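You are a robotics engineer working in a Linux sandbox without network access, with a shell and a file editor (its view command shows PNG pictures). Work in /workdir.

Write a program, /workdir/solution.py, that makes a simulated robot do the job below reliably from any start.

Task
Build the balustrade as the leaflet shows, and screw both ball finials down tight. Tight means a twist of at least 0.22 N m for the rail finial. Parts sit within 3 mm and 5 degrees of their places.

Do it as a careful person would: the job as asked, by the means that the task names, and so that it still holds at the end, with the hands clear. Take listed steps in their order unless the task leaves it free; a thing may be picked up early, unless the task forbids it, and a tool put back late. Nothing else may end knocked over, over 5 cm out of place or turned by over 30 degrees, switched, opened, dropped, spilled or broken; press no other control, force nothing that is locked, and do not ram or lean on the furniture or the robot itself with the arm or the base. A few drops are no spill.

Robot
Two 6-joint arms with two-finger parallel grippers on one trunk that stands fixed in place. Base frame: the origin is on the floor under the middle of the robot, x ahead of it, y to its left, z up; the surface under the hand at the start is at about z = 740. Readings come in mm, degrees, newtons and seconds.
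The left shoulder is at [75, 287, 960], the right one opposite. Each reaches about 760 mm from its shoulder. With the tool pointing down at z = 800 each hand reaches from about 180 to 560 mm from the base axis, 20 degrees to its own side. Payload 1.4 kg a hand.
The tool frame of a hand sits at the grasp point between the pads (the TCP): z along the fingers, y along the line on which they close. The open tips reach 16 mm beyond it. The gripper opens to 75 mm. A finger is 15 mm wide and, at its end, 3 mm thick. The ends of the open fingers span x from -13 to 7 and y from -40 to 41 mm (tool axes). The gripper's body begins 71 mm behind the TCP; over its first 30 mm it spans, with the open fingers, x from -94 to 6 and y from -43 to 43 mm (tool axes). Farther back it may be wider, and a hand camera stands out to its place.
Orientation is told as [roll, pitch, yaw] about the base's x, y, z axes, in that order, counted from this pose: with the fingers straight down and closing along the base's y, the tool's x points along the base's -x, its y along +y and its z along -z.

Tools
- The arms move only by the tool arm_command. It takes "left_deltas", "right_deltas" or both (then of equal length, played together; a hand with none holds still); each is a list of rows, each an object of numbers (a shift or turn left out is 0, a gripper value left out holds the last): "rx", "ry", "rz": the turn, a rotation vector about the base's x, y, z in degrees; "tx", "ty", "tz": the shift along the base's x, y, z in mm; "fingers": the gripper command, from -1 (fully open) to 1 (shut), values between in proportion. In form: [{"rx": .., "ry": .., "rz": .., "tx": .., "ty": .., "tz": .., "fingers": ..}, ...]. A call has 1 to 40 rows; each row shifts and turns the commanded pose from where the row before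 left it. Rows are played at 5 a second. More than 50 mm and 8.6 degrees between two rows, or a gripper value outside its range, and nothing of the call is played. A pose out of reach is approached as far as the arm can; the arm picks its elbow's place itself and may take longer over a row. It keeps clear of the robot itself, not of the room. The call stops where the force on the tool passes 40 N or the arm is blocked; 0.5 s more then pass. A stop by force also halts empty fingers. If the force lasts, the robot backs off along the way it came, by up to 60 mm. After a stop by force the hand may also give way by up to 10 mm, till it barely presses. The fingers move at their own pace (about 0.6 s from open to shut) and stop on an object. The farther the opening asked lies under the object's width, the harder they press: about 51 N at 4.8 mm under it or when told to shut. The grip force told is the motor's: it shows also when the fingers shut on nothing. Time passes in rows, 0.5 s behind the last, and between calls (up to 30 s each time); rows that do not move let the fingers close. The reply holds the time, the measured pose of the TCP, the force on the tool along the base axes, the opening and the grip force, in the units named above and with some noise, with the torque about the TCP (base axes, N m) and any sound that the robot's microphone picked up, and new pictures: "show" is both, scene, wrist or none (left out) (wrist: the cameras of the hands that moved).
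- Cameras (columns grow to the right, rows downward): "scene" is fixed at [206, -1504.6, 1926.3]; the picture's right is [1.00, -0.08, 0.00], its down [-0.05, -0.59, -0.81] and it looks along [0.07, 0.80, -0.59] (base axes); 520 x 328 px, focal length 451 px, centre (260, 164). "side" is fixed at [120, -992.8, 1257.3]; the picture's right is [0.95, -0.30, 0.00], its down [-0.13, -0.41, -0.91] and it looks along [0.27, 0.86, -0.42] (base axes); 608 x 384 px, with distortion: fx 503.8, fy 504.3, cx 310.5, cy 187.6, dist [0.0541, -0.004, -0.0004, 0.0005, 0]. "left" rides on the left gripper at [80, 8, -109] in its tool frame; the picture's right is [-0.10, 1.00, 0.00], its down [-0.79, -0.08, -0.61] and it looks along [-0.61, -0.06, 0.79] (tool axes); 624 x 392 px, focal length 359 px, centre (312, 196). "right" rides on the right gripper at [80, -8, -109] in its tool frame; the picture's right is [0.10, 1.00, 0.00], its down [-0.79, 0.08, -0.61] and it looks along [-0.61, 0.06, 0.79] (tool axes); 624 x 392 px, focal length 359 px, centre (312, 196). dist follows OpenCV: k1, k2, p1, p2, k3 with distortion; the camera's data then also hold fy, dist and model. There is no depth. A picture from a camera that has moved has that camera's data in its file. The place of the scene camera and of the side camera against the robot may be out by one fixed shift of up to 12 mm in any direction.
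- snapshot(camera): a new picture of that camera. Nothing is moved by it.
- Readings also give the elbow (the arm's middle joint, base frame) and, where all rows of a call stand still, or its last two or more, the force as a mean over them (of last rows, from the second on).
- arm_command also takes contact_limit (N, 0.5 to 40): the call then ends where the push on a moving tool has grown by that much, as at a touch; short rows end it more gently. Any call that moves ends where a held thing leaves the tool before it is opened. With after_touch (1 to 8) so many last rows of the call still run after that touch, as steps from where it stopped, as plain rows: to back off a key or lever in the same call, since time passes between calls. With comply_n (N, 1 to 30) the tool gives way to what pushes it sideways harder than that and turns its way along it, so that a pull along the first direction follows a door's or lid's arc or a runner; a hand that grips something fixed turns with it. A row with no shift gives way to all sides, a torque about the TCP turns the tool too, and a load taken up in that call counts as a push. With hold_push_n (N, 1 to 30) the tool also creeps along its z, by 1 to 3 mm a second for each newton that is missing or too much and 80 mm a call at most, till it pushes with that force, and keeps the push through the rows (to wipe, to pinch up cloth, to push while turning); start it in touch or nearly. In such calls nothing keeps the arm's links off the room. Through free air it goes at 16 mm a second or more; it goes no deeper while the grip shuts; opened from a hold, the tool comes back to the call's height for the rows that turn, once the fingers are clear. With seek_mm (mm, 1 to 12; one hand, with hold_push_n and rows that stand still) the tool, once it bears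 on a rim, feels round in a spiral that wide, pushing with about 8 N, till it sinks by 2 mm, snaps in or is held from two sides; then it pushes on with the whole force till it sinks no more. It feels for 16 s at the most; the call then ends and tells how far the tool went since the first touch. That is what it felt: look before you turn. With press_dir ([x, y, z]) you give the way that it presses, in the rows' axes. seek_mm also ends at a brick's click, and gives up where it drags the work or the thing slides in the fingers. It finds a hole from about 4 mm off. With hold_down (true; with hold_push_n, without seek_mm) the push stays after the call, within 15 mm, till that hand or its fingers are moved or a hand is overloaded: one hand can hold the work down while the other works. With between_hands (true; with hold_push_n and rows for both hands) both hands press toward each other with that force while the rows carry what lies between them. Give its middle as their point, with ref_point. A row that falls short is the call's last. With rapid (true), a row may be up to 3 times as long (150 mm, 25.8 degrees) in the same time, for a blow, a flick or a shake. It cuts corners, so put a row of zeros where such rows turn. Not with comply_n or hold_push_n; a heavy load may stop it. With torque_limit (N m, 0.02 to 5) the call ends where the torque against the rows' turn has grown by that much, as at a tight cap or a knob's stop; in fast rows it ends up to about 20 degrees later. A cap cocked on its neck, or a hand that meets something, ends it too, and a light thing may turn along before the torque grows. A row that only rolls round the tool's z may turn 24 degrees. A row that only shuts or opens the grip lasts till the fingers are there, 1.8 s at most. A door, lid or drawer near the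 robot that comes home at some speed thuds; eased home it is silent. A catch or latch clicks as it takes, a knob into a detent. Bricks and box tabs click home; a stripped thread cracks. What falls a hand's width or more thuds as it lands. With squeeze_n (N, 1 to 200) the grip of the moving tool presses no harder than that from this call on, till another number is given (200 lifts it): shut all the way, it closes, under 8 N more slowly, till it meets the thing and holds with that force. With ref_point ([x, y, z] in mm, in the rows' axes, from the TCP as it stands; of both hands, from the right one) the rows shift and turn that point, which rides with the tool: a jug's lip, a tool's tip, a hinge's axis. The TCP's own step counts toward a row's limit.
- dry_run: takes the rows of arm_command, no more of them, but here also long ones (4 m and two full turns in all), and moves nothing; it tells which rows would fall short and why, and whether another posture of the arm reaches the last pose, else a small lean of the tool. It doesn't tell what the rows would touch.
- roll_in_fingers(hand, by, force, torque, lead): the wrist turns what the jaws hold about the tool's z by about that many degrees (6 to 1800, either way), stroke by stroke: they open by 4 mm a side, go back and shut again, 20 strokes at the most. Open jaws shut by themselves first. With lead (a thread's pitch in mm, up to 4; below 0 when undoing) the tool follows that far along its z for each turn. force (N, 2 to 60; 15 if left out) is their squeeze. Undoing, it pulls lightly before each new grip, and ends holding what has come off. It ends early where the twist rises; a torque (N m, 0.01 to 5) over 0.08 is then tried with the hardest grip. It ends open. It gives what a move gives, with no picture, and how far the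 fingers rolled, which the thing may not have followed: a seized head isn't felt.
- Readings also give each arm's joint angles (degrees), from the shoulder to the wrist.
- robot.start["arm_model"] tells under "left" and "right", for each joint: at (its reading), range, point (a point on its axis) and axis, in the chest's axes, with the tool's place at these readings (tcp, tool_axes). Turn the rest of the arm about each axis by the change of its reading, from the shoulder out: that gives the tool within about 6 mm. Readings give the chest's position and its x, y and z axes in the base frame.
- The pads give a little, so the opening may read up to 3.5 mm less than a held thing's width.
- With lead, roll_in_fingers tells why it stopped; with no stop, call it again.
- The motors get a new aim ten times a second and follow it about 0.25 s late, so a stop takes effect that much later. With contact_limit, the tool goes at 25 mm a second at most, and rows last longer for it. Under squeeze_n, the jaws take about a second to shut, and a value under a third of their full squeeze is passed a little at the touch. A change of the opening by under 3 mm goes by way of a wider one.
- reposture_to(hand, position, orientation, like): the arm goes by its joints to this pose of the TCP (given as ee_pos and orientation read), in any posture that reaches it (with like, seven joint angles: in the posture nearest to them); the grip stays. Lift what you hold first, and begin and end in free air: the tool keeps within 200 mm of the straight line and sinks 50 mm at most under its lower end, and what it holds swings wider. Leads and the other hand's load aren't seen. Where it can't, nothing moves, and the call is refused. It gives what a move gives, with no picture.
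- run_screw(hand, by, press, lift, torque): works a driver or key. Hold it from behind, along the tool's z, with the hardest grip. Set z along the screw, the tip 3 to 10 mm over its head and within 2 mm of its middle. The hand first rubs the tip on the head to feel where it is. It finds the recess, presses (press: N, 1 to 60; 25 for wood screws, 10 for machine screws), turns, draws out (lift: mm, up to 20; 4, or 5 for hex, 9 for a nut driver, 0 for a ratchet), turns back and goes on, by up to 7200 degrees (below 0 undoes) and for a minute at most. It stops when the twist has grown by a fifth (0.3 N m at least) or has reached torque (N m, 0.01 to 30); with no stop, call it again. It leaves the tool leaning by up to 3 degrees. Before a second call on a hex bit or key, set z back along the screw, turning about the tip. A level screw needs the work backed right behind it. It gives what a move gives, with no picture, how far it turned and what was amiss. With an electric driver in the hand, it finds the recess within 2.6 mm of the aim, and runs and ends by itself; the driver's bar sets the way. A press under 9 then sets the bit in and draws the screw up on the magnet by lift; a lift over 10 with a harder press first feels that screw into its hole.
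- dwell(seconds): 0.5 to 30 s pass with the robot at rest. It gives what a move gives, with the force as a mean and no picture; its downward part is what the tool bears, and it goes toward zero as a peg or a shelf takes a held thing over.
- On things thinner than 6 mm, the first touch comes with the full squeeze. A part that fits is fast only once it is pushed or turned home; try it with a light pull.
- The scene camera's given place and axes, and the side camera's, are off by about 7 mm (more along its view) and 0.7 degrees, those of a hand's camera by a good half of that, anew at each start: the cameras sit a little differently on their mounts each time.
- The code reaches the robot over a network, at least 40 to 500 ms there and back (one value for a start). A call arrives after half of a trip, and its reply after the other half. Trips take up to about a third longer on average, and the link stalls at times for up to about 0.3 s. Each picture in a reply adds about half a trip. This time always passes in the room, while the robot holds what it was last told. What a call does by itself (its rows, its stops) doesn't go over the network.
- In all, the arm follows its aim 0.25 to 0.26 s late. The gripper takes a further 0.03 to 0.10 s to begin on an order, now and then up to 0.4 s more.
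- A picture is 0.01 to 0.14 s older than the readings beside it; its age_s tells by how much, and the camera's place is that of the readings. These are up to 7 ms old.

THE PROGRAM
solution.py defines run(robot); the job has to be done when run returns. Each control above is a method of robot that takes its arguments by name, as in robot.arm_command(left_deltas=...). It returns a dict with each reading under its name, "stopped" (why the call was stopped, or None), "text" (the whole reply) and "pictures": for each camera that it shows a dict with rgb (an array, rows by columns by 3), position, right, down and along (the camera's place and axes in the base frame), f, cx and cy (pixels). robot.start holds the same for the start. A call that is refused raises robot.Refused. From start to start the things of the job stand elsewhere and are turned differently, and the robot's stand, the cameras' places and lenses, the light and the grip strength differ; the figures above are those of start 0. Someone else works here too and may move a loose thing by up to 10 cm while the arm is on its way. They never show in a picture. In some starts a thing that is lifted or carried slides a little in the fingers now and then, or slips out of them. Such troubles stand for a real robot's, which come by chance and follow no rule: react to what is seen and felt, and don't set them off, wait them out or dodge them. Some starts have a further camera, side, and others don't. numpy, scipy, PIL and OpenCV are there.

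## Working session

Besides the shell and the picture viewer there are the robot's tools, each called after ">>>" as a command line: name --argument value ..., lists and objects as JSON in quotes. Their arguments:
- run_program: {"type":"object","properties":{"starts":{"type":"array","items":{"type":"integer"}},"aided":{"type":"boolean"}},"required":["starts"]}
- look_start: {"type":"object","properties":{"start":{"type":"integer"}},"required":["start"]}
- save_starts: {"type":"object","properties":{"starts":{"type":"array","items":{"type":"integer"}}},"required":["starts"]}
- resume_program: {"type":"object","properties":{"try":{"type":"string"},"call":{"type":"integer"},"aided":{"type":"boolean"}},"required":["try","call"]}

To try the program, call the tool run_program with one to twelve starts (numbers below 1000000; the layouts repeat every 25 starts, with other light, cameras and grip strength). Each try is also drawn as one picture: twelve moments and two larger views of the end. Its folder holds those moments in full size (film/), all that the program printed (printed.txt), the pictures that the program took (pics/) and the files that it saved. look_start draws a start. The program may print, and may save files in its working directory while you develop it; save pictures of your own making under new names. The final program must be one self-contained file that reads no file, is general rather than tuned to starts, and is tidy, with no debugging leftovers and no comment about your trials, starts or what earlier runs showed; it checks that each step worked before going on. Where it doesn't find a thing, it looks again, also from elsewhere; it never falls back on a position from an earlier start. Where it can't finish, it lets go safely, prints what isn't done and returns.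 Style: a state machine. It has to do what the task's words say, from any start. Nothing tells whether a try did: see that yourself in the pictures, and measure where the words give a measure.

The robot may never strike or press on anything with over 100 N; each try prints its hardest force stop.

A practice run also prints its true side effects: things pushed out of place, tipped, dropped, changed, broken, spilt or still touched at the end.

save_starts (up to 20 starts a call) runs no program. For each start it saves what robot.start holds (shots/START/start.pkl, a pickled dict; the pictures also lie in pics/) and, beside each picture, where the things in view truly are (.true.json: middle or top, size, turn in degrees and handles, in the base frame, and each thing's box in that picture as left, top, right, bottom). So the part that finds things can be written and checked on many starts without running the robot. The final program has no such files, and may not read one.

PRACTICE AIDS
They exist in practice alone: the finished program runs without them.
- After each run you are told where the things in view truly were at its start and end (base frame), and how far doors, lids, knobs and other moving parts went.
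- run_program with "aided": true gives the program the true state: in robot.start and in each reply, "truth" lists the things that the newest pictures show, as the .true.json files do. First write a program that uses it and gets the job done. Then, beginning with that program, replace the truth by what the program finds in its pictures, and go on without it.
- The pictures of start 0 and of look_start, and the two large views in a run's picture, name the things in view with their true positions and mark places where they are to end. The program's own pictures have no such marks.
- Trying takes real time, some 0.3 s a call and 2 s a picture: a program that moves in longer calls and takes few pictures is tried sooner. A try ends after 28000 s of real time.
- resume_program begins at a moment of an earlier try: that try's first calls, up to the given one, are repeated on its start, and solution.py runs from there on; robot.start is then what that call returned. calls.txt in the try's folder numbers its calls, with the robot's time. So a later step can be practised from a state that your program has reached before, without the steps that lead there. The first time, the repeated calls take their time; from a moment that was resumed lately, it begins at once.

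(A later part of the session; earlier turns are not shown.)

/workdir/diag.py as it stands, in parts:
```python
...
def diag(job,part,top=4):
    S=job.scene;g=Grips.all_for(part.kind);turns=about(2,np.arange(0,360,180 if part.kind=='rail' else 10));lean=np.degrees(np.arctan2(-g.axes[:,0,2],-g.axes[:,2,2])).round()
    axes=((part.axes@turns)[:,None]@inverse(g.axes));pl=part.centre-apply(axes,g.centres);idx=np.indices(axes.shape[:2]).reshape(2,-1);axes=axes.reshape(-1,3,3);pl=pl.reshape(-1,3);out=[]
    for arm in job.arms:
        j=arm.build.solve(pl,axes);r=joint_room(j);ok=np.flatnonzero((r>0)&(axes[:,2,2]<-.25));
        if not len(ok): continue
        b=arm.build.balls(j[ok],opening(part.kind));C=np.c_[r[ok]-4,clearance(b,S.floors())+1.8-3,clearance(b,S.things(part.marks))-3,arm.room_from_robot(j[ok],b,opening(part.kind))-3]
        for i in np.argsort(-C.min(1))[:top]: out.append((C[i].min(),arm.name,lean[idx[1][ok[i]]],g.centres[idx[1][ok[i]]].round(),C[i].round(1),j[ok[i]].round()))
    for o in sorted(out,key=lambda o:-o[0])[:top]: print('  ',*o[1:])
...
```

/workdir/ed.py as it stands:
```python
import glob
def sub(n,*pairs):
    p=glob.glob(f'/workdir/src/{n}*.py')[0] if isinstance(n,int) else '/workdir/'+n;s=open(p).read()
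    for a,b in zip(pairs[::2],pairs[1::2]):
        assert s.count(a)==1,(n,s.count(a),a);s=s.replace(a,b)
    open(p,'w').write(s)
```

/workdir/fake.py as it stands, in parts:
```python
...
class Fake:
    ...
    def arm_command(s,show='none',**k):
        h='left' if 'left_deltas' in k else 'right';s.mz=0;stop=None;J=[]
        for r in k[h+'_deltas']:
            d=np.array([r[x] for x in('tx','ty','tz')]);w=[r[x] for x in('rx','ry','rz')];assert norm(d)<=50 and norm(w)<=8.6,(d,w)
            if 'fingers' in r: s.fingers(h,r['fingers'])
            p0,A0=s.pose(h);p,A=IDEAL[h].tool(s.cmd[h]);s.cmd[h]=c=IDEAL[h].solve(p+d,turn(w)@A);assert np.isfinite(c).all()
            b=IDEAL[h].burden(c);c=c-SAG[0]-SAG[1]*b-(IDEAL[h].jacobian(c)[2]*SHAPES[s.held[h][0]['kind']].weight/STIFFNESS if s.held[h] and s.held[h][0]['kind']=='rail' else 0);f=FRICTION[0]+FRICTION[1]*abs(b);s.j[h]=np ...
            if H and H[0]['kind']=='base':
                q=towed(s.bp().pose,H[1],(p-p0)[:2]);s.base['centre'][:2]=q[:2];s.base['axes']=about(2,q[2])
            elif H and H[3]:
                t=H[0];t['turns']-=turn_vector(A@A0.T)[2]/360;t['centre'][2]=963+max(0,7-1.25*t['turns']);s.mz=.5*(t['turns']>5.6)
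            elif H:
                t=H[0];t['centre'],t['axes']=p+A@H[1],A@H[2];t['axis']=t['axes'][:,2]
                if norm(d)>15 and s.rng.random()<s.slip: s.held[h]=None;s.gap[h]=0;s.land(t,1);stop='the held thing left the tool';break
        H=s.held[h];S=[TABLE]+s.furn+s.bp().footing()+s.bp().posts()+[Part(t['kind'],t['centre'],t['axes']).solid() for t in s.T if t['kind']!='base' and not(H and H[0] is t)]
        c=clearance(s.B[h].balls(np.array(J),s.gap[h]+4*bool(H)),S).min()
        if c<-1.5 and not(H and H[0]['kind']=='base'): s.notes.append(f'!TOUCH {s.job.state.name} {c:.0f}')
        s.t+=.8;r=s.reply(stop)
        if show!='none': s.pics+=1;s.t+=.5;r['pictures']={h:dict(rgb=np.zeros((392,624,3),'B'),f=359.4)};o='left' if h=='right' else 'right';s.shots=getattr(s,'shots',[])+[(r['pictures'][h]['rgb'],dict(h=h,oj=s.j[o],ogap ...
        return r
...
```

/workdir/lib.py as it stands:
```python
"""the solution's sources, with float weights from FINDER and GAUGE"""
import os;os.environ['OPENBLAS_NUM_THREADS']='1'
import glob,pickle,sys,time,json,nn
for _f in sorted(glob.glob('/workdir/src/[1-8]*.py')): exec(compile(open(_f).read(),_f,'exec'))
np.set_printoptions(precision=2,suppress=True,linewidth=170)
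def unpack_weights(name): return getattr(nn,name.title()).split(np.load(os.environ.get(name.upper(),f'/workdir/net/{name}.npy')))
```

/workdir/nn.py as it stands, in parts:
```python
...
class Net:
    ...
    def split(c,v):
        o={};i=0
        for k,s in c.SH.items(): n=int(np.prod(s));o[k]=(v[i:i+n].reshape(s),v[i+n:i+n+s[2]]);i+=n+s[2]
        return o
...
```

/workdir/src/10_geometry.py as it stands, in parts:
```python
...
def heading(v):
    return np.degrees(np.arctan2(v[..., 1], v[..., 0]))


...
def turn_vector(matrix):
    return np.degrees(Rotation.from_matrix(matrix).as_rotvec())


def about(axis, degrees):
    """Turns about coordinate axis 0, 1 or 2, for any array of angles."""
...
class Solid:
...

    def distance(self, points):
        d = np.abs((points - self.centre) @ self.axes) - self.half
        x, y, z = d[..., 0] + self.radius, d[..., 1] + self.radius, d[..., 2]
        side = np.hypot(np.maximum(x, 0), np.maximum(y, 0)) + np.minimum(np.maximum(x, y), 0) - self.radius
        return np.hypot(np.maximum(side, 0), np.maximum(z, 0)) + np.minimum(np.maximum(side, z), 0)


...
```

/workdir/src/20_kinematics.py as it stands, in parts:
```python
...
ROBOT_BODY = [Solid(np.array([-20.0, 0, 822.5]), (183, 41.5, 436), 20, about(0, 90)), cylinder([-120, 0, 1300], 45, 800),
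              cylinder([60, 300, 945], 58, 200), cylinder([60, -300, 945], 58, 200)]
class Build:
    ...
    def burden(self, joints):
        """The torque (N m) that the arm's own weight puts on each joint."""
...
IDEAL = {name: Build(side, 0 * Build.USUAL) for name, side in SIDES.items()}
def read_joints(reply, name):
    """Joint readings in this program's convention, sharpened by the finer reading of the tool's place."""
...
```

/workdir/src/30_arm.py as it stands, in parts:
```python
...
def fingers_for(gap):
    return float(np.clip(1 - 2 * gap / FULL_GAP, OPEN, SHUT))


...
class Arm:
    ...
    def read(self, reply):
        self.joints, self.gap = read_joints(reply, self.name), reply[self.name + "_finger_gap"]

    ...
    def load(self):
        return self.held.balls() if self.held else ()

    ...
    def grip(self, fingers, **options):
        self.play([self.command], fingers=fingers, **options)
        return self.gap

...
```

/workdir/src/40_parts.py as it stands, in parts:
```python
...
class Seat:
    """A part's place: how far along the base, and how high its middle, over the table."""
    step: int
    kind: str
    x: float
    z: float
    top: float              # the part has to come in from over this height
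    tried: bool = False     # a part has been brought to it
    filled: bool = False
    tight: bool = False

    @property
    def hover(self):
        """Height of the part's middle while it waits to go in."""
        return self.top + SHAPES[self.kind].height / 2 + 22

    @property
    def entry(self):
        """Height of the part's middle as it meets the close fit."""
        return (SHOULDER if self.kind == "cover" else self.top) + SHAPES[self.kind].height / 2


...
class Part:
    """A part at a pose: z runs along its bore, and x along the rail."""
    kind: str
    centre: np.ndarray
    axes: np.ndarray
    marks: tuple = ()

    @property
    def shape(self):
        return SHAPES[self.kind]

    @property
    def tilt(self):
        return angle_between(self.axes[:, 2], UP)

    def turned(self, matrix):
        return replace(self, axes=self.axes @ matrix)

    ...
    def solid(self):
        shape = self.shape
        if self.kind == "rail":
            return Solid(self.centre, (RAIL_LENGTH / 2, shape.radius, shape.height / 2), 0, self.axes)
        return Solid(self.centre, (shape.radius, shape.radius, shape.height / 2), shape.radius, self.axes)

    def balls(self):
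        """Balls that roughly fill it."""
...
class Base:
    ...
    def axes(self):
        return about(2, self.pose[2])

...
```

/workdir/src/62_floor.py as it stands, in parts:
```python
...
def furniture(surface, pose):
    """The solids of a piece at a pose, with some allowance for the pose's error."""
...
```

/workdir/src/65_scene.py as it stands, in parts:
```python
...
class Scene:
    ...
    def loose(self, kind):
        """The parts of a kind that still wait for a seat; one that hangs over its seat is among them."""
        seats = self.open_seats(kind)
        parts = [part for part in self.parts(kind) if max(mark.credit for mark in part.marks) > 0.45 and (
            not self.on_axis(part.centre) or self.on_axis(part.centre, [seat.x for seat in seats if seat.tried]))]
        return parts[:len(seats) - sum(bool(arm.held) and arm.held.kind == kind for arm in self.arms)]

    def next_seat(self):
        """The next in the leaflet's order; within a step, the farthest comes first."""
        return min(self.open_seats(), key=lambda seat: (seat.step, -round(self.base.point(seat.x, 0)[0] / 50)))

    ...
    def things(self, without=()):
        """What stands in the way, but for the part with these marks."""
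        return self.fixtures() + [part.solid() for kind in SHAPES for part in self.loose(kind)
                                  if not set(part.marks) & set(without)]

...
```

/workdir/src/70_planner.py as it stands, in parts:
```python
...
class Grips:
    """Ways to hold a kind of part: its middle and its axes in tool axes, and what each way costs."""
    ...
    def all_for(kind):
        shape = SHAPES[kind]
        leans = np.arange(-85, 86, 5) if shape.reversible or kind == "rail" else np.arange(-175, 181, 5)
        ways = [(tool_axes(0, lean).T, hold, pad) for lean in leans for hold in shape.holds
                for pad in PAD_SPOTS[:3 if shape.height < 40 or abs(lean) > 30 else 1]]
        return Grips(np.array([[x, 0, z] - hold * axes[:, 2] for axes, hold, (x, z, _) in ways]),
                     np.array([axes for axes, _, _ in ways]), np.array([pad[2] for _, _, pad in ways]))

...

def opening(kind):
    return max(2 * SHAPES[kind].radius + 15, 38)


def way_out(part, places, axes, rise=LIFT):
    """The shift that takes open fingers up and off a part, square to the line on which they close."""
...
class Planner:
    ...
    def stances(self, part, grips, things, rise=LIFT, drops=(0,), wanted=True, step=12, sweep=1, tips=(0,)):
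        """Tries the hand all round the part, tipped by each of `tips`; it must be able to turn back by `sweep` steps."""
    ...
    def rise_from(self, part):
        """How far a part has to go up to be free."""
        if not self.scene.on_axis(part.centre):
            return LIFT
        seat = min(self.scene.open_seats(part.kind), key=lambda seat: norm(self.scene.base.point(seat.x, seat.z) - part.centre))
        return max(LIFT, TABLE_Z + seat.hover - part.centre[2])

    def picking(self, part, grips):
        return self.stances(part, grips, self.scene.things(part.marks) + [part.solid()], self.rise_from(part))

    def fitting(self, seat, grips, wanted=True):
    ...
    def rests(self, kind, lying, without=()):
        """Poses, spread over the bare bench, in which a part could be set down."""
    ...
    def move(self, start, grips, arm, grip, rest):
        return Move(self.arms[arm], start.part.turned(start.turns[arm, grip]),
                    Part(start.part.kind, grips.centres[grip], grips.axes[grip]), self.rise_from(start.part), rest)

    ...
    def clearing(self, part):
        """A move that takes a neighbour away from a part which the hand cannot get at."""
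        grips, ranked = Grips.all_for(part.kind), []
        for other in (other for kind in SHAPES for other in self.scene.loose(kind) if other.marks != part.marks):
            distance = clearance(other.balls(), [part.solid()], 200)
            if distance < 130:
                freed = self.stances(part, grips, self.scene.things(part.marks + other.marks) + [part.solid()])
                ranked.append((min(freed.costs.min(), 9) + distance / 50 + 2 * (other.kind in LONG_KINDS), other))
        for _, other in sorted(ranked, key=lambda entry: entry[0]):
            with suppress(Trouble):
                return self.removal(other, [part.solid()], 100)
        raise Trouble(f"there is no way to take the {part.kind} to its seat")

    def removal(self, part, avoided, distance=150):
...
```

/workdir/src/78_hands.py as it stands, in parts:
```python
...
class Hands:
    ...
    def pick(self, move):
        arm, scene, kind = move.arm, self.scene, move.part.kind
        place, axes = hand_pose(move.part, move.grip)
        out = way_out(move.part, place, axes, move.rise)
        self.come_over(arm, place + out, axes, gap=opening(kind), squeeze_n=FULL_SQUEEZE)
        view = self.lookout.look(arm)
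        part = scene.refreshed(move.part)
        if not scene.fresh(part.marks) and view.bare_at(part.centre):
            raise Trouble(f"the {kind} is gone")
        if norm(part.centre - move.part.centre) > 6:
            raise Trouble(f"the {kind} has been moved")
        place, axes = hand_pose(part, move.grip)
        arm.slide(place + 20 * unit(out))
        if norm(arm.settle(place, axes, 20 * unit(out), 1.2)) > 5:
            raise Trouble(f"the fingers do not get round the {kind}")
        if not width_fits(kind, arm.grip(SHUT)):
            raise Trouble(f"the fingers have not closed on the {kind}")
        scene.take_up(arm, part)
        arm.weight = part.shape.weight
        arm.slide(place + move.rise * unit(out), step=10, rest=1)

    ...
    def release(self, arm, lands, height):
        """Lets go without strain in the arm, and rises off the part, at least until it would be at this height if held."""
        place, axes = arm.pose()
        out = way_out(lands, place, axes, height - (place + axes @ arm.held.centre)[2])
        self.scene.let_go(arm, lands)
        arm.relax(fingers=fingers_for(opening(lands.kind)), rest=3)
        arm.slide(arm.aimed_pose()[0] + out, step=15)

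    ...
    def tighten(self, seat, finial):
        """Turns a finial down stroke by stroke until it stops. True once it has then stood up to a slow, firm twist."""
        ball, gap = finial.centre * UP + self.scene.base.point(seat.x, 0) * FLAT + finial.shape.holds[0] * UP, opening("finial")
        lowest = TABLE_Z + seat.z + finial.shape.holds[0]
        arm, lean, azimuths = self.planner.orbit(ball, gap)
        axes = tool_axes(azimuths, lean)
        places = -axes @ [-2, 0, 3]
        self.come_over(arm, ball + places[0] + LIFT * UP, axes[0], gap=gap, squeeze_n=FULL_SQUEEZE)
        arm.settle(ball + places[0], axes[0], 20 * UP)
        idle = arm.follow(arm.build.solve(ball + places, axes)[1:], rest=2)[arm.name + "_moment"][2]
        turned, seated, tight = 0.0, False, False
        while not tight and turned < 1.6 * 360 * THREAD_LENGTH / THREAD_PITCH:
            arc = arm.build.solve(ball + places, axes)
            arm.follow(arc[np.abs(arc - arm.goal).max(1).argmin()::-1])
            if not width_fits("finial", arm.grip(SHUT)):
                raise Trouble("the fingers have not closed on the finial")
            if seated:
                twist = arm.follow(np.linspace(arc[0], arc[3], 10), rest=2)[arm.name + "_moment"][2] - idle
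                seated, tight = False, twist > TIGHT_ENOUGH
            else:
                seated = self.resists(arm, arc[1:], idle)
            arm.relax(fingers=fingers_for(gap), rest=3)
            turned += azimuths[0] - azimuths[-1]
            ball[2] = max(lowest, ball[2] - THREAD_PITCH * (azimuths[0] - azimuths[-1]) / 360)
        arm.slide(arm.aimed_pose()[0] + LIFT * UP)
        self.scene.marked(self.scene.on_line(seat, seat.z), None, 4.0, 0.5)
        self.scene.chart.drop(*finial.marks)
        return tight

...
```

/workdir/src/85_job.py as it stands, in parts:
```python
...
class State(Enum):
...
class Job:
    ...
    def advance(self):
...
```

```bash
cd /workdir && sed 's/np.float64//g' runs/018_start15/dev.txt | awk 'NR%2==1' | head -70
```

```text
0 0 0 775 199.0 [(-7.0), (-7.0), (-7.0), (-25.1)]
0 0 20 775 199.0 [(-9.8), (-9.8), (-9.8), (-26.5)]
0 0 40 775 199.0 [(-12.2), (-12.2), (-12.2), (-27.7)]
0 10 0 775 185.0 [(-5.0), (-5.0), (-5.2), (-28.2)]
0 10 20 775 188.5 [(-5.4), (-5.4), (-5.4), (-26.5)]
0 10 40 775 188.5 [(-11.3), (-11.3), (-11.3), (-29.2)]
0 15 0 775 178.0 [(-4.1), (-4.1), (-6.7), (-29.4)]
0 15 20 775 181.5 [(-4.7), (-4.7), (-5.1), (-27.7)]
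0 15 40 775 185.0 [(-8.8), (-8.8), (-8.8), (-27.7)]
0 20 0 775 171.0 [(-3.4), (-3.4), (-9.0), (-31.1)]
0 20 20 775 174.5 [(-4.2), (-4.2), (-7.1), (-29.1)]
0 20 40 775 181.5 [(-6.1), (-6.1), (-6.1), (-25.9)]
0 25 0 775 164.0 [(-3.1), (-3.1), (-12.3), (-33.5)]
0 25 20 775 167.5 [(-3.9), (-3.9), (-10.2), (-31.5)]
0 25 40 775 174.5 [(-6.8), (-6.8), (-6.8), (-28.0)]
45 0 0 775 209.5 [(3.0), (0.4), (-13.6), (-14.6)]
45 0 20 775 209.5 [(0.5), (-1.0), (-15.0), (-16.0)]
45 0 40 775 209.5 [(-1.7), (-2.3), (-16.2), (-17.2)]
45 10 0 775 199.0 [(7.8), (0.5), (-13.3), (-14.2)]
45 10 20 775 199.0 [(4.5), (-1.2), (-15.0), (-16.0)]
45 10 40 775 202.5 [(2.7), (-0.5), (-14.3), (-15.2)]
45 15 0 775 192.0 [(8.5), (-0.9), (-14.4), (-15.4)]
45 15 20 775 195.5 [(8.3), (0.7), (-12.8), (-13.7)]
45 15 40 775 199.0 [(5.2), (0.7), (-12.8), (-13.7)]
45 20 0 775 185.0 [(9.0), (-3.0), (-16.1), (-17.1)]
45 20 20 775 188.5 [(8.7), (-1.1), (-14.2), (-15.1)]
45 20 40 775 195.5 [(7.8), (2.1), (-11.0), (-11.9)]
45 25 0 775 181.5 [(12.7), (-2.9), (-16.8), (-17.8)]
45 25 20 775 185.0 [(12.3), (-0.6), (-13.8), (-14.8)]
45 25 40 775 188.5 [(7.1), (-0.4), (-13.1), (-14.0)]
51 0 0 775 213.0 [(6.4), (0.9), (-13.1), (-11.1)]
51 0 20 775 213.0 [(3.9), (-0.5), (-14.5), (-12.5)]
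51 0 40 775 213.0 [(1.8), (-1.8), (-15.7), (-13.7)]
51 10 0 775 199.0 [(7.8), (-2.5), (-16.2), (-14.2)]
51 10 20 775 202.5 [(7.9), (-0.7), (-14.4), (-12.5)]
51 10 40 775 206.0 [(6.2), (0.1), (-13.7), (-11.7)]
51 15 0 775 195.5 [(11.7), (-0.3), (-13.8), (-11.9)]
51 15 20 775 199.0 [(11.7), (1.3), (-12.2), (-10.2)]
51 15 40 775 202.5 [(8.7), (1.3), (-12.2), (-10.2)]
51 20 0 775 188.5 [(12.3), (-2.3), (-15.4), (-13.6)]
51 20 20 775 192.0 [(12.1), (-0.4), (-13.5), (-11.6)]
51 20 40 775 199.0 [(11.3), (2.8), (-10.3), (-8.4)]
51 25 0 775 185.0 [(16.0), (-2.7), (-16.5), (-14.6)]
51 25 20 775 188.5 [(15.7), (0.1), (-13.6), (-11.6)]
51 25 40 775 192.0 [(10.6), (0.4), (-12.3), (-10.5)]
75 0 0 775 223.5 [(16.7), (-0.6), (-14.5), (-0.6)]
75 0 20 775 223.5 [(14.3), (-2.0), (-15.9), (-2.0)]
75 0 40 775 227.0 [(15.8), (0.3), (-13.7), (0.3)]
75 10 0 775 213.0 [(21.1), (-0.2), (-14.0), (-0.2)]
75 10 20 775 213.0 [(18.1), (-2.0), (-15.7), (-2.0)]
75 10 40 775 216.5 [(16.7), (-1.2), (-15.0), (-1.2)]
75 15 0 775 206.0 [(21.7), (-1.4), (-14.6), (-1.4)]
75 15 20 775 209.5 [(21.8), (0.3), (-13.1), (0.3)]
75 15 40 775 213.0 [(19.2), (0.3), (-13.2), (0.3)]
75 20 0 775 199.0 [(22.3), (-3.1), (-16.2), (-3.1)]
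75 20 20 775 202.5 [(22.2), (-1.1), (-14.3), (-1.1)]
75 20 40 775 209.5 [(21.8), (2.1), (-11.1), (2.1)]
75 25 0 775 199.0 [(29.4), (-1.0), (-14.9), (-1.0)]
75 25 20 775 199.0 [(25.8), (-1.5), (-14.6), (-1.5)]
75 25 40 775 202.5 [(21.1), (0.0), (-12.6), (0.0)]
```

```bash
cd /workdir && cat > /tmp/d2.py <<'E'
import sys;sys.path.insert(0,'/workdir')
from lib import *
for d in sorted(glob.glob('runs/01[67]_*')):
    try: L,V=pickle.load(open(d+'/log.pkl','rb'))
    except Exception: continue
    prev=None
    for n,name,k,r,st,A in L:
        t=r.get('text','')
        if 'meet the' in t or 'out of reach' in t:
            h='left' if 'left_deltas' in k else 'right';j=read_joints(r,h)[None];g=r[h+'_finger_gap'];b=IDEAL[h].balls(j,g)[0]
            dd=np.array([x.distance(b[:,:3])-b[:,3] for x in ROBOT_BODY]);si,bi=np.unravel_index(dd.argmin(),dd.shape)
            cm=A[h][0][None]
            print(d[5:],n,st,h,g,prev and prev[h+'_finger_gap'],j.round(),'d',dd.min().round(1),'solid',si,'ball',bi,len(b),b[bi].round(),[l[:170] for l in t.split('\n') if 'meet the' in l or 'out of reach' in l])
        prev=r
E
python3 /tmp/d2.py
```

```text
016_start100 97 PICK left 49.7 49.7 [[-72.  52. -13. -89. -18. -17.]] d 13.3 solid 0 ball 44 88 [ 184. -257.  857.   10.] ["left hand out of reach, approached as far as the arm can: row 3 (row 3: the arm would meet the robot's body; short by 8.0 mm and 0.0 degrees)"]
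016_start105 143 SET_DOWN right 0.0 0.0 [[ 79.  10.  10. -27. -23. -98.]] d 72.3 solid 0 ball 26 88 [154.  39. 938.   2.] ['right hand out of reach, approached as far as the arm can: row 5 (row 5: the arm would meet the other arm; short by 20.0 mm and 4.0 degrees)']
016_start115 63 PICK right 51.1 51.1 [[ 47.  12.  46. -68.  21.  37.]] d 8.6 solid 0 ball 19 88 [181. -97. 847.  10.] ["right hand out of reach, approached as far as the arm can: row 5 (row 5: the arm would meet the robot's body; short by 5.0 mm and 0.0 degrees)"]
016_start115 74 PICK left 51.1 74.9 [[-62.  34.   0. -52. -26. -25.]] d 17.1 solid 0 ball 26 88 [ 182. -110.  847.    2.] ["left hand out of reach, approached as far as the arm can: row 33 (row 33: the arm would meet the robot's body; short by 19.0 mm and 3.0 degrees)"]
016_start115 86 PICK left 51.1 63.0 [[-65.  44. -14. -36. -21. -27.]] d 12.3 solid 0 ball 25 88 [ 178. -111.  838.    2.] ["left hand out of reach, approached as far as the arm can: row 35 (row 35: the arm would meet the robot's body; short by 14.0 mm and 2.0 degrees)"]
016_start115 99 PICK right 50.8 50.8 [[ 41.   0.  57. -78.  32.  37.]] d 9.8 solid 0 ball 16 88 [ 179. -102.  850.    6.] ["right hand out of reach, approached as far as the arm can: row 2 (row 2: the arm would meet the robot's body; short by 8.0 mm and 1.0 degrees)"]
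016_start115 104 RECOVER right 62.6 62.6 [[ 41.   0.  57. -78.  32.  37.]] d 5.4 solid 0 ball 16 88 [ 174. -102.  851.    6.] ["right hand out of reach, approached as far as the arm can: row 1 (row 1: the arm would meet the robot's body; short by 3.0 mm and 1.0 degrees)"]
017_start142 389 PICK left 49.8 49.8 [[-68.  70. -44. -56. -36. -43.]] d 19.2 solid 0 ball 46 88 [ 189. -266.  867.   12.] ["left hand out of reach, approached as far as the arm can: row 9 (row 9: the arm would meet the robot's body; short by 3.0 mm and 0.0 degrees)"]
```

```bash
cd /workdir && cat > /tmp/d1.py <<'E'
import sys;sys.path.insert(0,'/workdir')
from diag import *
F,job=pickle.load(open('/tmp/j14.pkl','rb'));part=job.scene.loose('bead')[0];print(part.centre.round(),part.tilt,F.Fu);diag(job,part)
for az in(0,45,90,135):
    for sl in(10,-10): print(az,sl);diag(job,part.turned(about(2,az)@about(0,sl)),1)
E
python3 /tmp/d1.py
```

```text
[704. -73. 756.] 0.0 {'holder': array([241.67, 557.  ,  51.  ]), 'left': array([174.53, 471.23,  51.07]), 'right': array([597.22,  38.56,  45.11]), 'rest': array([311.54, 193.35,  47.49]), 'leaflet': array([811.01, 181.9 ,  36.  ]), 'bench': array([385.87, 254.89,  45.  ])}
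   right 55.0 [ 3.  0. 11.] [ 0.7  1.1 37.  57. ] [ 15.  81. -53. -77.  22.  14.]
   right 55.0 [0. 0. 6.] [-1.8 -3.5 37.  57. ] [ 15.  83. -56. -77.  21.  14.]
   right 60.0 [ 3.  0. 11.] [  0.1 -12.6  37.   57. ] [ 12.  83. -54. -80.  33.  20.]
   right 60.0 [ 3.  0. 11.] [ 12.5 -12.6  37.   57. ] [ 14.  77. -41. -91.  23.  13.]
0 10
   right 50.0 [ 3.  0. 11.] [-1.7 -2.  37.  57. ] [ 20.  81. -56. -73.  -8. -21.]
0 -10
   right 60.0 [ 3.  0. 11.] [ 5.2  4.4 37.  57. ] [ 17.  79. -49. -80.  16.  20.]
45 10
   right 55.0 [ 3.  0. 11.] [-3.3 -1.6 37.  57. ] [ 18.  82. -57. -72.   4.  -9.]
45 -10
   right 55.0 [ 3.  0. 11.] [ 8.4  2.4 37.  57. ] [ 16.  78. -46. -83.  19.  24.]
90 10
   right 60.0 [ 3.  0. 11.] [-2.9 -2.4 37.  57. ] [ 18.  82. -57. -73.   5.  -2.]
90 -10
   right 45.0 [ 3.  0. 11.] [ 2.   4.5 37.  57. ] [ 17.  80. -52. -77.  16.  18.]
135 10
   right 60.0 [ 3.  0. 11.] [-2.2 -1.5 37.  57. ] [ 19.  81. -56. -73.   4.   6.]
135 -10
   right 45.0 [ 3.  0. 11.] [ 3.4 -2.4 37.  57. ] [ 15.  80. -51. -80.  18.  10.]
```

View /workdir/shots/14/pics/000_scene.png

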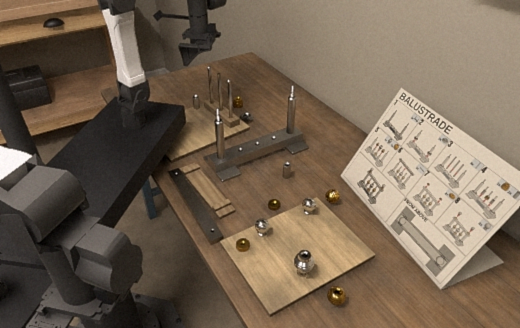

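```bash
cd /workdir && cat > /tmp/e.py <<'E'
import sys;sys.path.insert(0,'/workdir')
from ed import sub
sub(70,'''        elif part.kind == "rail":
            for slant in (15, -15, 20, -20, 25, -25):
                with suppress(Trouble):
                    return self.removal(part.turned(about(0, slant)), ROBOT_BODY, 60)
        return self.clearing(part)

    def clearing(self, part):
        """A move that takes a neighbour away from a part which the hand cannot get at."""
        grips, ranked = Grips.all_for(part.kind), []
''','''        return self.freeing(part)

    def freeing(self, part):
        """A move for a part that the hand cannot get at: a neighbour is taken away, or the part itself, gripped askew."""
        grips, ranked = Grips.all_for(part.kind), []
''','''                ranked.append((min(freed.costs.min(), 9) + distance / 50 + 2 * (other.kind in LONG_KINDS), other))
        for _, other in sorted(ranked, key=lambda entry: entry[0]):
            with suppress(Trouble):
                return self.removal(other, [part.solid()], 100)
''','''                ranked.append((min(freed.costs.min(), 20) + distance / 50 + 2 * (other.kind in LONG_KINDS), other))
        for slant in (0, 10, -10, 15, -15, 20, -20, 25, -25):
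            for azimuth in range(0, 180, 180 if part.kind == "rail" or not slant else 45):
                askew = part.turned(about(2, azimuth) @ about(0, slant))
                ranked.append((4 + self.picking(askew, grips).costs.min() + abs(slant) / 8, askew))
        for cost, moved in sorted(ranked, key=lambda entry: entry[0]):
            with suppress(Trouble):
                if np.isfinite(cost):
                    return self.removal(moved, ROBOT_BODY + [part.solid()] * (moved.kind != "rail"), 60)
''')
sub(30,'gap + 28','gap + 14')
sub(78,'gap < 2 * SHAPES[kind].radius + 3','gap < 2 * SHAPES[kind].radius + 5')
E
python3 /tmp/e.py; for n in 14 15; do timeout 280 python3 fake.py $n; done
```

```text
14 seated 11 t 1359 pics 116 cpu 39 base [0. 0.] L55 (rest cover up -0) L55 cover:2.6/12 L-15 cover:0.9/45 L45 rod:2.1/-3 L45 L-50 L-35 L-35 L-50 R45 (rest bead up -0) L55 bead:1.6/-3 L55 L-45 (rest bead up 1) L15 L0 (rest collar up -1) R55 (rest finial up 0) R55 (rest finial up 0) R55 (rest finial up 1) R55 (rest finial up -0) R55 (rest finial up 0) R55 (rest finial up 1) R55 (rest finial up 0) R55 (rest finial up 0) [there is no way to take the rail to its seat.]
15 seated 16 t 1550 pics 105 cpu 36 base [0. 0.] L-20 cover:0.9/44 L55 cover:2.3/11 L45 rod:2.3/-4 L50 rod:2.3/-4 R55 rod:2.4/-3 L-30 L-45 R55 sleeve:2.4/-3 R55 urn:2.1/-3 R25 R0 R30 off grip rail [ 4.9 -4.  14.2] (rest rail up -7) R35 !TOUCH PICK -10 !TOUCH PICK -10 R-25 R-10 R50 finial:1.6/4 R50 finial:1.9/5
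```

```bash
cd /workdir && DUMP=1 timeout 280 python3 fake.py 14 >/dev/null; cp /tmp/job.pkl /tmp/j14r.pkl; cat > /tmp/d1.py <<'E'
import sys;sys.path.insert(0,'/workdir')
from diag import *
F,job=pickle.load(open('/tmp/j14r.pkl','rb'));part=job.scene.loose('rail')[0];print(part.centre.round(),part.tilt,part.axes,[t for t in F.T if t['kind']=='rail'])
for sl in(0,15,-15,25,-25): print(sl);diag(job,part.turned(about(0,sl)),3)
g=Grips.all_for('rail');P=job.planner
print(np.isfinite(P.picking(part,g).costs).sum(1),np.isfinite(P.fitting(job.seat,g).costs).sum(1),len(P.rests('rail',True,part.marks)))
E
python3 /tmp/d1.py
```

```text
[297. 128. 749.] 0.15372056954235389 [[-0.69 -0.72 -0.  ]
 [ 0.72 -0.69  0.  ]
 [-0.    0.    1.  ]] [{'kind': 'rail', 'centre': array([297.54, 128.24, 749.36]), 'key': 12, 'axes': array([[ 0.69,  0.72,  0.  ],
       [-0.72,  0.69, -0.  ],
       [-0.  ,  0.  ,  1.  ]])}]
0
   left 45.0 [ 6.  0. 14.] [ 7.5 -2.6 37.  14.3] [ -31.   18.   73. -135.  -12.  -12.]
   left 40.0 [ 6.  0. 14.] [12.  -2.7 37.  15.1] [ -32.   16.   69. -123.  -10.  -13.]
   left 35.0 [ 5.  0. 14.] [16.8 -2.7 37.  18.5] [ -33.   15.   64. -113.   -9.  -13.]
15
   left -0.0 [ 3.  0. 12.] [46.6 -3.7 37.  57. ] [-30.  37.  21. -53. -16. -19.]
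   left 5.0 [ 3.  0. 12.] [53.4 -3.9 37.  57. ] [-29.  33.  27. -59. -17. -19.]
   left 10.0 [ 4.  0. 15.] [48.4 -4.1 37.  57. ] [-28.  29.  33. -66. -19. -19.]
-15
   right -0.0 [ 3.  0. 15.] [11.7 -0.1 37.  37. ] [  56.   47.    2.  -61.   -1. -102.]
   right -0.0 [ 3.  0. 15.] [44.9 -0.1 37.  18.4] [ 67.  52.  -9. -54.  -4.  67.]
   left -0.0 [ 3.  0. 15.] [53.5 -0.1 37.  40. ] [-45.  33.  27. -60.  13.  -3.]
25
   left 45.0 [ 6.  0. 14.] [16.2 -5.6 22.2 27. ] [ -14.   25.   65. -123.  -40.  -11.]
   left 40.0 [ 6.  0. 14.] [20.9 -5.9 29.2 30.6] [ -15.   23.   60. -112.  -39.  -13.]
   left -10.0 [ 2.  0. 15.] [27.4 -6.1 37.  57. ] [-27.  49.   4. -33. -21. -27.]
-25
   right -0.0 [ 3.  0. 15.] [11.4 -4.6 37.  18. ] [  57.   42.   16.  -79.   -4. -103.]
   right -0.0 [ 3.  0. 15.] [47.8 -4.6 37.  11.7] [ 69.  47.   5. -72.  -9.  66.]
   left -0.0 [ 3.  0. 15.] [53.1 -4.7 37.  28.4] [-50.  35.  26. -59.  23.   2.]Traceback (most recent call last):
  File "/tmp/d1.py", line 6, in <module>
    print(np.isfinite(P.picking(part,g).costs).sum(1),np.isfinite(P.fitting(job.seat,g).costs).sum(1),len(P.rests('rail',True,part.marks)))
                                                                  ~~~~~~~~~^^^^^^^^^^^^
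  File "/workdir/src/70_planner.py", line 120, in fitting
    part = self.scene.base.seated(seat)
  File "/workdir/src/40_parts.py", line 130, in seated
    return Part(seat.kind, self.point(seat.x, seat.z), self.axes)
                ^^^^^^^^^
AttributeError: 'NoneType' object has no attribute 'kind'
```

```bash
cd /workdir && grep -n "opening(" src/* fake.py diag.py devrun.py | cut -c1-170; cat > /tmp/e.py <<'E'
import sys;sys.path.insert(0,'/workdir')
from ed import sub
sub(40,'''    marks: tuple = ()

''','''    marks: tuple = ()
    play: float = 15.0      # by how much the fingers open wider than it

''','''    def turned(self, matrix):
''','''    @property
    def opening(self):
        return max(2 * self.shape.radius, 23) + self.play

    def turned(self, matrix):
''')
sub(70,'''def opening(kind):
    return max(2 * SHAPES[kind].radius + 15, 38)


''','','opening(part.kind)','part.opening','''            if distance < 130:''','''            if distance < 110:''',
'''2 * (other.kind in LONG_KINDS), other))
        for slant in (0, 10, -10, 15, -15, 20, -20, 25, -25):
            for azimuth in range(0, 180, 180 if part.kind == "rail" or not slant else 45):
                askew = part.turned(about(2, azimuth) @ about(0, slant))
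                ranked.append((4 + self.picking(askew, grips).costs.min() + abs(slant) / 8, askew))
        for cost, moved in sorted(ranked, key=lambda entry: entry[0]):
            with suppress(Trouble):
                if np.isfinite(cost):
                    return self.removal(moved, ROBOT_BODY + [part.solid()] * (moved.kind != "rail"), 60)
''','''2 * (other.kind in LONG_KINDS), other))
        for moved in [part, replace(part, play=8.0)] + [
                part.turned(about(2, azimuth) @ about(0, slant)) for slant in (10, -10, 15, -15, 20, -20, 25, -25)
                for azimuth in range(0, 180, 180 if part.kind == "rail" else 45)]:
            ranked.append((4 + self.picking(moved, grips).costs.min() + abs(moved.tilt - part.tilt) / 8, moved))
        for cost, moved in sorted(ranked, key=lambda entry: entry[0]):
            with suppress(Trouble):
                if np.isfinite(cost) and moved.marks == part.marks:
                    return self.removal(moved, ROBOT_BODY, 60)
                if np.isfinite(cost):
                    return self.removal(moved, [part.solid()], 115)
''','''a neighbour is taken away, or the part itself, gripped askew."""''','''a neighbour is taken away, or it is gripped tightly or askew."""''')
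sub(78,'gap=opening(kind)','gap=move.part.opening','fingers_for(opening(lands.kind))','fingers_for(lands.opening)','opening("finial")','finial.opening')
E
python3 /tmp/e.py; sed -i 's/opening(part.kind)/part.opening/g' diag.py; for n in 14 ; do timeout 280 python3 fake.py $n; done; V=1 timeout 200 python3 fake.py 15 | grep -B6 -A6 TOUCH | head -40
```

```text
src/70_planner.py:35:def opening(kind):
src/70_planner.py:94:        outside, gap = places + way_out(part, places, axes, rise), opening(part.kind)
src/78_hands.py:25:        self.come_over(arm, place + out, axes, gap=opening(kind), squeeze_n=FULL_SQUEEZE)
src/78_hands.py:70:        arm.relax(fingers=fingers_for(opening(lands.kind)), rest=3)
src/78_hands.py:159:        ball, gap = finial.centre * UP + self.scene.base.point(seat.x, 0) * FLAT + finial.shape.holds[0] * UP, opening("finial")
diag.py:10:        b=arm.build.balls(j[ok],opening(part.kind));C=np.c_[r[ok]-4,clearance(b,S.floors())+1.8-3,clearance(b,S.things(part.marks))-3,arm.room_from_robot(j[ok]
14 seated 11 t 971 pics 92 cpu 33 base [0. 0.] L55 (rest cover up -0) L55 cover:2.6/12 L-15 cover:0.9/45 L45 rod:2.1/-3 L45 L-50 L-35 L-35 L-50 R45 (rest bead up -0) L55 bead:1.6/-3 L55 L-45 (rest bead up 1) L15 L0 (rest collar up -1) L55 (rest finial up 0) [there is no way to take the rail to its seat.] [there is no way to take the rail to its seat.] [there is no way to take the rail to its seat.]
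  780 TAKE_STOCK cpu 0.0
  798 CHOOSE cpu 1.6
  798 TAKE_STOCK cpu 0.0
  807 CHOOSE cpu 1.5
  807 TAKE_STOCK cpu 0.0
  807 CHOOSE cpu 0.0 R35
  830 PICK cpu 0.5 !TOUCH PICK -10 !TOUCH PICK -10
  863 FIT cpu 2.1
  901 FIT cpu 1.9 rail:1.1/-3
  911 CHECK cpu 0.3
  911 TAKE_STOCK cpu 0.0
  915 CHOOSE cpu 0.2
  915 TAKE_STOCK cpu 0.0
--
 1309 FIT cpu 0.3 finial:1.9/5
 1313 CHECK cpu 0.2
 1313 TAKE_STOCK cpu 0.0
 1540 TIGHTEN cpu 1.2
 1540 TAKE_STOCK cpu 0.0
 1550 FINISH cpu 0.1
15 seated 16 t 1550 pics 105 cpu 40 base [0. 0.] L-20 cover:0.9/44 L55 cover:2.3/11 L45 rod:2.3/-4 L50 rod:2.3/-4 R55 rod:2.4/-3 L-30 L-45 R55 sleeve:2.4/-3 R55 urn:2.1/-3 R25 R0 R30 off grip rail [ 4.9 -4.  14.2] (rest rail up -7) R35 !TOUCH PICK -10 !TOUCH PICK -10 R-25 R-10 R50 finial:1.6/4 R50 finial:1.9/5
```

```bash
cd /workdir && cat > /tmp/d1.py <<'E'
import sys;sys.path.insert(0,'/workdir')
from diag import *
F,job=pickle.load(open('/tmp/j14r.pkl','rb'));part=job.scene.loose('rail')[0];part=replace(part,play=8.)
diag(job,part,5)
g=Grips.all_for('rail');P=job.planner;seat=job.scene.next_seat();st=P.picking(part,g)
print(np.isfinite(st.costs).sum(1),np.isfinite(P.fitting(seat,g).costs).sum(1),[(r.centre.round(),heading(r.axes[:,0])) for r in P.rests('rail',True,part.marks)])
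print([ (s.centre.round(),s.half) for s in job.scene.furniture['rest']],F.Fu['rest'])
E
python3 /tmp/d1.py
```

```text
   left 25.0 [ 5.  0. 15.] [27.2  0.8 37.  27.5] [-34.  17.  54. -95.  -6. -13.]
   left 20.0 [ 4.  0. 15.] [32.6  0.8 37.  33.2] [-35.  19.  48. -87.  -5. -12.]
   left 15.0 [ 4.  0. 15.] [38.2  0.7 37.  40. ] [-36.  22.  43. -79.  -4. -12.]
   left 10.0 [ 4.  0. 15.] [43.8  0.7 37.  40. ] [-36.  25.  37. -72.  -3. -12.]
   left 5.0 [ 3.  0. 15.] [49.6  0.7 37.  40. ] [-37.  29.  31. -64.  -2. -12.]
[0 0] [43  0] [(array([480.,  20., 764.]), np.float64(0.0)), (array([480.,  20., 764.]), np.float64(45.0)), (array([520., 300., 749.]), np.float64(45.0)), (array([260., 460., 764.]), np.float64(0.0)), (array([140., 540., 764.]), np.float64(90.0)), (array([140., 540., 764.]), np.float64(135.0))]
[(array([311., 191., 746.]), (28, 135, 6.5)), (array([377., 130., 751.]), (28, 28, 11)), (array([246., 253., 751.]), (28, 28, 11))] [311.54 193.35  47.49]
```

```bash
cd /workdir && cat > /tmp/e.py <<'E'
import sys;sys.path.insert(0,'/workdir')
from ed import sub
sub(10,'''    def distance(self, points):''','''    def shrunk(self, by):
        return replace(self, half=tuple(np.subtract(self.half, by)), radius=max(self.radius - by, 0))

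    def distance(self, points):''')
sub(70,'''        return self.stances(part, grips, self.scene.things(part.marks) + [part.solid()], self.rise_from(part))''',
'''        own = part.solid().shrunk((Part.play - part.play) / 2)
        return self.stances(part, grips, self.scene.things(part.marks) + [own], self.rise_from(part))''',
'[part, replace(part, play=8.0)]','[part, replace(part, play=7.0)]',
'abs(moved.tilt - part.tilt) / 8, moved','abs(moved.tilt - part.tilt) / 8 - moved.play / 8, moved','(4 + self.picking','(6 + self.picking')
E
python3 /tmp/e.py;  for n in 14 ; do timeout 280 python3 fake.py $n; done; cat > /tmp/d3.py <<'E'
import sys;sys.path.insert(0,'/workdir')
import fake
from fake import *
F=fake.F=Fake(15);F.render=0;G['RANDOM']=np.random.default_rng(15);job=F.job=Job(F);G['print']=lambda *a,**k:0
while not any('rest rail' in x for x in F.notes): job.advance()
for _ in range(6):
    job.advance()
    if job.state is State.PICK: break
t=[t for t in F.T if t['kind']=='rail'][0];import builtins;builtins.print(t,job.move.part,job.move.rest)
E
python3 /tmp/d3.py
```

```text
14 seated 16 t 1637 pics 115 cpu 34 base [0. 0.] L55 (rest cover up -0) L55 cover:2.6/12 L-15 cover:0.9/45 L45 rod:2.1/-3 L45 L-50 L-35 L-35 L-50 R45 (rest bead up -0) L55 bead:1.6/-3 L55 L-45 (rest bead up 1) L15 L15 (rest rail up -6) L35 !TOUCH PICK -10 !TOUCH PICK -11 rail:2.2/-3 L50 collar:2.0/-4 L5 L55 L50 finial:1.7/6
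{'kind': 'rail', 'centre': array([279.39, 153.53, 764.  ]), 'key': 12, 'axes': array([[-0.,  1., -0.],
       [-1., -0.,  0.],
       [ 0.,  0.,  1.]]), 'axis': array([-0.,  0.,  1.])} Part(kind='rail', centre=array([279.62, 154.56, 764.02]), axes=array([[ 0., -1., -0.],
       [ 1.,  0., -0.],
       [ 0.,  0.,  1.]]), marks=(Mark(kind='eye', carrier=None, credit=3.0, seen=92, levelled=False, spread=array([[ 0.  ,  0.  , -0.  ],
       [ 0.  ,  5.7 ,  0.04],
       [-0.  ,  0.04,  0.01]]), top=array([-0.  , -5.15, -0.04])), Mark(kind='eye', carrier=None, credit=2.3, seen=93, levelled=False, spread=array([[ 0.01, -0.12, -0.  ],
       [-0.12,  4.08,  0.05],
       [-0.  ,  0.05,  0.  ]]), top=array([-0.11,  3.7 ,  0.04]))), play=15.0) None
```

```bash
cd /workdir && sed -i "s/if c<-1.5 and not(H and H\[0\]\['kind'\]=='base')/if c<-1.5 and not(H and H[0]['kind'] in('base','rail'))/" fake.py && timeout 570 python3 fake.py 4 5 8 10 11 12 16 19 21 22 23 24 2>&1 | sed -E 's/ [LR]-?[0-9]+//g' | cut -c1-420; tail -2 net/g5.log
```

```text
4 seated 16 t 1563 pics 99 cpu 29 base [-49.  25.] P cover:2.1/12 cover:2.4/13 rod:2.0/-4 rod:2.2/-4 rod:2.1/-4 sleeve:2.3/73 cup:2.8/-4 sleeve:2.6/-4 bead:1.7/42 urn:2.0/-4 rail:1.8/-4 collar:1.8/-4 finial:2.8/6 !TOUCH TIGHTEN -2 !TOUCH TIGHTEN -2 !TOUCH TIGHTEN -2 !TOUCH TIGHTEN -3 !TOUCH TIGHTEN -3 !TOUCH TIGHTEN -3 !TOUCH TIGHTEN -4 !TOUCH TIGHTEN -4 !TOUCH TIGHTEN -4 !TOUCH TIGHTEN -5 !TOUCH TIGHTEN -5
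5 seated 11 t 1241 pics 122 cpu 63 base [0. 0.] cover:2.1/13 cover:1.7/57 rod:2.9/-7 rod:2.1/-4 rod:2.3/-5 (rest cup up 5) cup:1.3/60 sleeve:3.0/-4 sleeve:2.6/-5 (rest urn lying 0) (rest urn up 1) urn:1.8/-4 bead:1.3/29 (rest rail up 9) (rest rail up 11) (rest rail up 11) (rest rail up 12) [there is no place to set the rail down.] [there is no place to set the rail down.] [there is no place to set the rail down.]
8 seated 16 t 1778 pics 114 cpu 41 base [-149.    3.] P P P (rest rod lying 1) (rest cover up -0) cover:2.2/56 cover:2.0/13 rod:2.1/-4 rod:2.0/-4 sleeve:2.1/-5 sleeve:1.6/-3 bead:1.8/-4 urn:2.1/-4 bead:1.7/-4 !TOUCH FIT -2 collar:2.6/-4
10 seated 16 t 1701 pics 108 cpu 39 base [-57.  29.] P P cover:1.0/28 rod:2.9/-6 rod:2.1/-5 rod:2.5/-5 sleeve:2.2/-5 cup:2.1/57 (rest sleeve up 1) bead:2.7/-4 urn:2.0/-4 (rest bead up 0) collar:1.9/-3 finial:1.6/5 finial:2.2/5
11 seated 16 t 1585 pics 102 cpu 32 base [-35.  58.] P cover:1.4/59 rod:2.3/-6 rod:2.2/-3 rod:2.3/-4 sleeve:1.9/72 cup:1.8/58 sleeve:3.1/-5 bead:1.0/42 urn:2.4/-5 (rest finial up 1) finial:2.5/6
12 seated 16 t 1555 pics 103 cpu 37 base [-40. -37.] P cover:2.5/57 (rest cover up -0) cover:2.1/13 rod:3.0/-7 rod:2.8/-5 rod:1.8/-4 sleeve:2.2/-4 cup:2.0/73 sleeve:1.8/-4 urn:0.8/30 bead:1.8/-3 collar:2.1/-4
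16 seated 16 t 1698 pics 110 cpu 43 base [-90. -27.] P (rest finial up -1) P P (rest cover up 1) cover:2.4/57 cover:2.2/11 rod:2.4/-5 rod:2.2/-4 rod:2.6/-5 sleeve:3.1/-5 cup:1.5/58 sleeve:3.3/-5 bead:1.7/14 collar:1.8/-4 finial:3.2/6 (rest finial up 2) finial:1.9/6
19 seated 11 t 1235 pics 138 cpu 46 base [0. 0.] S S S S S S (rest cover up -1) (rest cover up 6) cover:1.8/13 rod:1.6/-4 rod:2.0/-3 rod:2.7/-4 sleeve:2.5/-3 sleeve:1.6/73 urn:2.1/-4 bead:1.8/58 (rest rail up 11) (rest rail up 2) (rest rail up 4) (rest rail up 5) (rest rail up -8) (rest rail up -9) (rest rail up -6)
21 seated 16 t 1794 pics 116 cpu 46 base [-203.   23.] P !TOUCH PICK -2 (rest cover up 1) P P (rest cover up -1) cover:1.9/12 cover:1.7/14 rod:2.5/-4 rod:1.9/-3 rod:2.0/-4 (rest sleeve up 1) sleeve:2.3/-6 urn:2.0/-4 bead:2.4/-4 bead:2.0/13 !TOUCH FIT -2 collar:1.8/-3 collar:1.7/-2 (rest finial up 1) finial:2.8/5 finial:2.3/6
22 seated 16 t 1604 pics 104 cpu 44 base [0. 0.] cover:1.9/13 cover:1.6/57 rod:2.1/-4 rod:1.9/-3 rod:2.6/-4 (rest cup up 1) (rest sleeve up 1) sleeve:2.6/-4 urn:1.6/-4 bead:1.7/29 bead:1.7/14 !TOUCH FIT -2 collar:2.0/-5 finial:1.7/7 finial:3.7/6
23 seated 8 t 593 pics 59 cpu 22 base [0. 0.] (rest cover up 7) cover:1.8/57 rod:1.9/-3 rod:1.8/-3 rod:1.7/-4 cup:1.5/58 sleeve:1.9/-5 sleeve:2.2/-4 [there is no way to take the urn to its seat.] [there is no way to take the urn to its seat.] [there is no way to take the urn to its seat.]
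26 min step 13877 ce 0.1578 hit 0.9632 off 0.0669 scale 0.0486 axis 0.1538
29 min step 14684 ce 0.1436 hit 0.9671 off 0.0655 scale 0.0479 axis 0.1493
```

```bash
cd /workdir && cat > fk.py <<'E'
"""fk.py n kind [steps] : toy run up to a kind's turn (cached), then verbose"""
import fake,__main__,builtins;from fake import *
for k,v in list(vars(fake).items()):
    if k[:2]!='__': setattr(__main__,k,v)
def at(n,kind,fresh=False):
    f=f'/tmp/f{n}_{kind}.pkl';G['RANDOM']=np.random.default_rng(n)
    if os.path.exists(f) and not fresh: F,job=pickle.load(open(f,'rb'));fake.F=F
    else:
        F=fake.F=Fake(n);F.render=0;job=F.job=Job(F);G['print']=lambda *a,**k:0
        while not(job.state is State.CHOOSE and job.scene.next_seat().kind==kind): job.advance()
        F.shots=[];pickle.dump((F,job),open(f,'wb'))
    G['print']=lambda *a,**k:F.notes.append(a[0]);return F,job
def go(F,job,steps):
    for _ in range(steps):
        st=job.state;k=len(F.notes);job.advance();x=[]
        if st is State.CHOOSE and job.state is State.PICK: m=job.move;x=[m.arm.name,round(np.degrees(np.arctan2(-m.grip.axes[0,2],-m.grip.axes[2,2]))),m.grip.centre.round(),m.part.kind,m.part.centre.round(),round(m.part.tilt),m.rest and (m.rest.centre.round(),round(m.rest.tilt))]
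        if st is State.FIT and job.move.arm.held: h=job.move.arm.held;x=[h.centre.round(1),turn_vector(h.axes@job.move.grip.axes.T).round(1)]
        if st is not State.TAKE_STOCK: builtins.print('%5.0f'%F.t,st.name,*x,*F.notes[k:],flush=True)
        if job.state is State.DONE: break
if __name__=='__main__': go(*at(int(sys.argv[1]),sys.argv[2]),int(sys.argv[3]))
E
python3 fk.py 5 rail 24; python3 fk.py 19 rail 24
```

```text
  862 CHOOSE
  862 CHOOSE right -25 [-4.  0.  5.] rail [ 319. -147.  771.] 0 None
  874 PICK
  874 FIT [ 8.1  0.  -4.1] [ 0.   2.7 -0. ]
  918 SET_DOWN (rest rail up 9)
  927 CHOOSE
  936 CHOOSE
  936 CHOOSE right -25 [-4.  0.  5.] rail [ 319. -147.  767.] 1 None
  949 PICK
  949 FIT [10.   0.  -2.3] [-0.   3.6 -0. ]
  992 SET_DOWN (rest rail up 11)
 1009 CHOOSE
 1009 CHOOSE right -25 [-1.  0. 10.] rail [280.  79. 764.] 0 None
 1033 PICK
 1033 FIT [ 8.5  0.  -2.4] [-0.   1.4 -0. ]
 1098 SET_DOWN (rest rail up 11)
 1119 CHOOSE
  772 CHOOSE
  779 CHOOSE
  779 CHOOSE left -25 [ 1.  0. 15.] rail [356. 220. 771.] 0 None
  793 PICK
  793 FIT [16.5 -0.   4.1] [-0.   2.9  0. ]
  841 SET_DOWN (rest rail up 11)
  849 CHOOSE
  856 CHOOSE
  856 CHOOSE left -25 [ 1.  0. 15.] rail [281. 478. 764.] 0 None
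  867 PICK
  867 FIT [ 8.1 -0.   8.7] [-0.   1.2 -0. ]
  914 SET_DOWN (rest rail up 2)
  923 CHOOSE
  923 CHOOSE left -25 [ 1.  0. 15.] rail [260. 501. 764.] 0 None
  934 PICK
  934 FIT [11.9 -0.   7. ] [ 0.   2.9 -0. ]
  973 SET_DOWN (rest rail up 4)
```

```bash
cd /workdir && python3 - <<'E'
t=open('fake.py').read()
t=t.replace("if s.held[h] and s.held[h][0]['kind']=='rail' else 0)","if s.lifted else 0)").replace("            b=IDEAL[h].burden(c);","            s.lifted=bool(s.held[h]) and s.held[h][0]['kind']=='rail' and (getattr(s,'lifted',0) or d[2]>2)\n            b=IDEAL[h].burden(c);")
open('fake.py','w').write(t)
E
python3 fk.py 5 rail 10; python3 fk.py 19 rail 10; python3 fk.py 23 urn 6
```

```text
  862 CHOOSE
  862 CHOOSE right -25 [-4.  0.  5.] rail [ 319. -147.  771.] 0 None
  873 PICK
  914 FIT rail:0.7/-3
  925 CHECK Step 6: the rail is in place.
  931 CHOOSE
  931 CHOOSE right 50 [ 5.  0. 13.] collar [ 289. -375.  761.] 0 None
  772 CHOOSE
  779 CHOOSE
  779 CHOOSE left -25 [ 1.  0. 15.] rail [356. 220. 771.] 0 None
  793 PICK
  840 FIT rail:1.2/-4
  850 CHECK Step 6: the rail is in place.
  859 CHOOSE
  577 CHOOSE
  577 CHOOSE Trouble: there is no way to take the urn to its seat.
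  582 RECOVER
  585 CHOOSE
```

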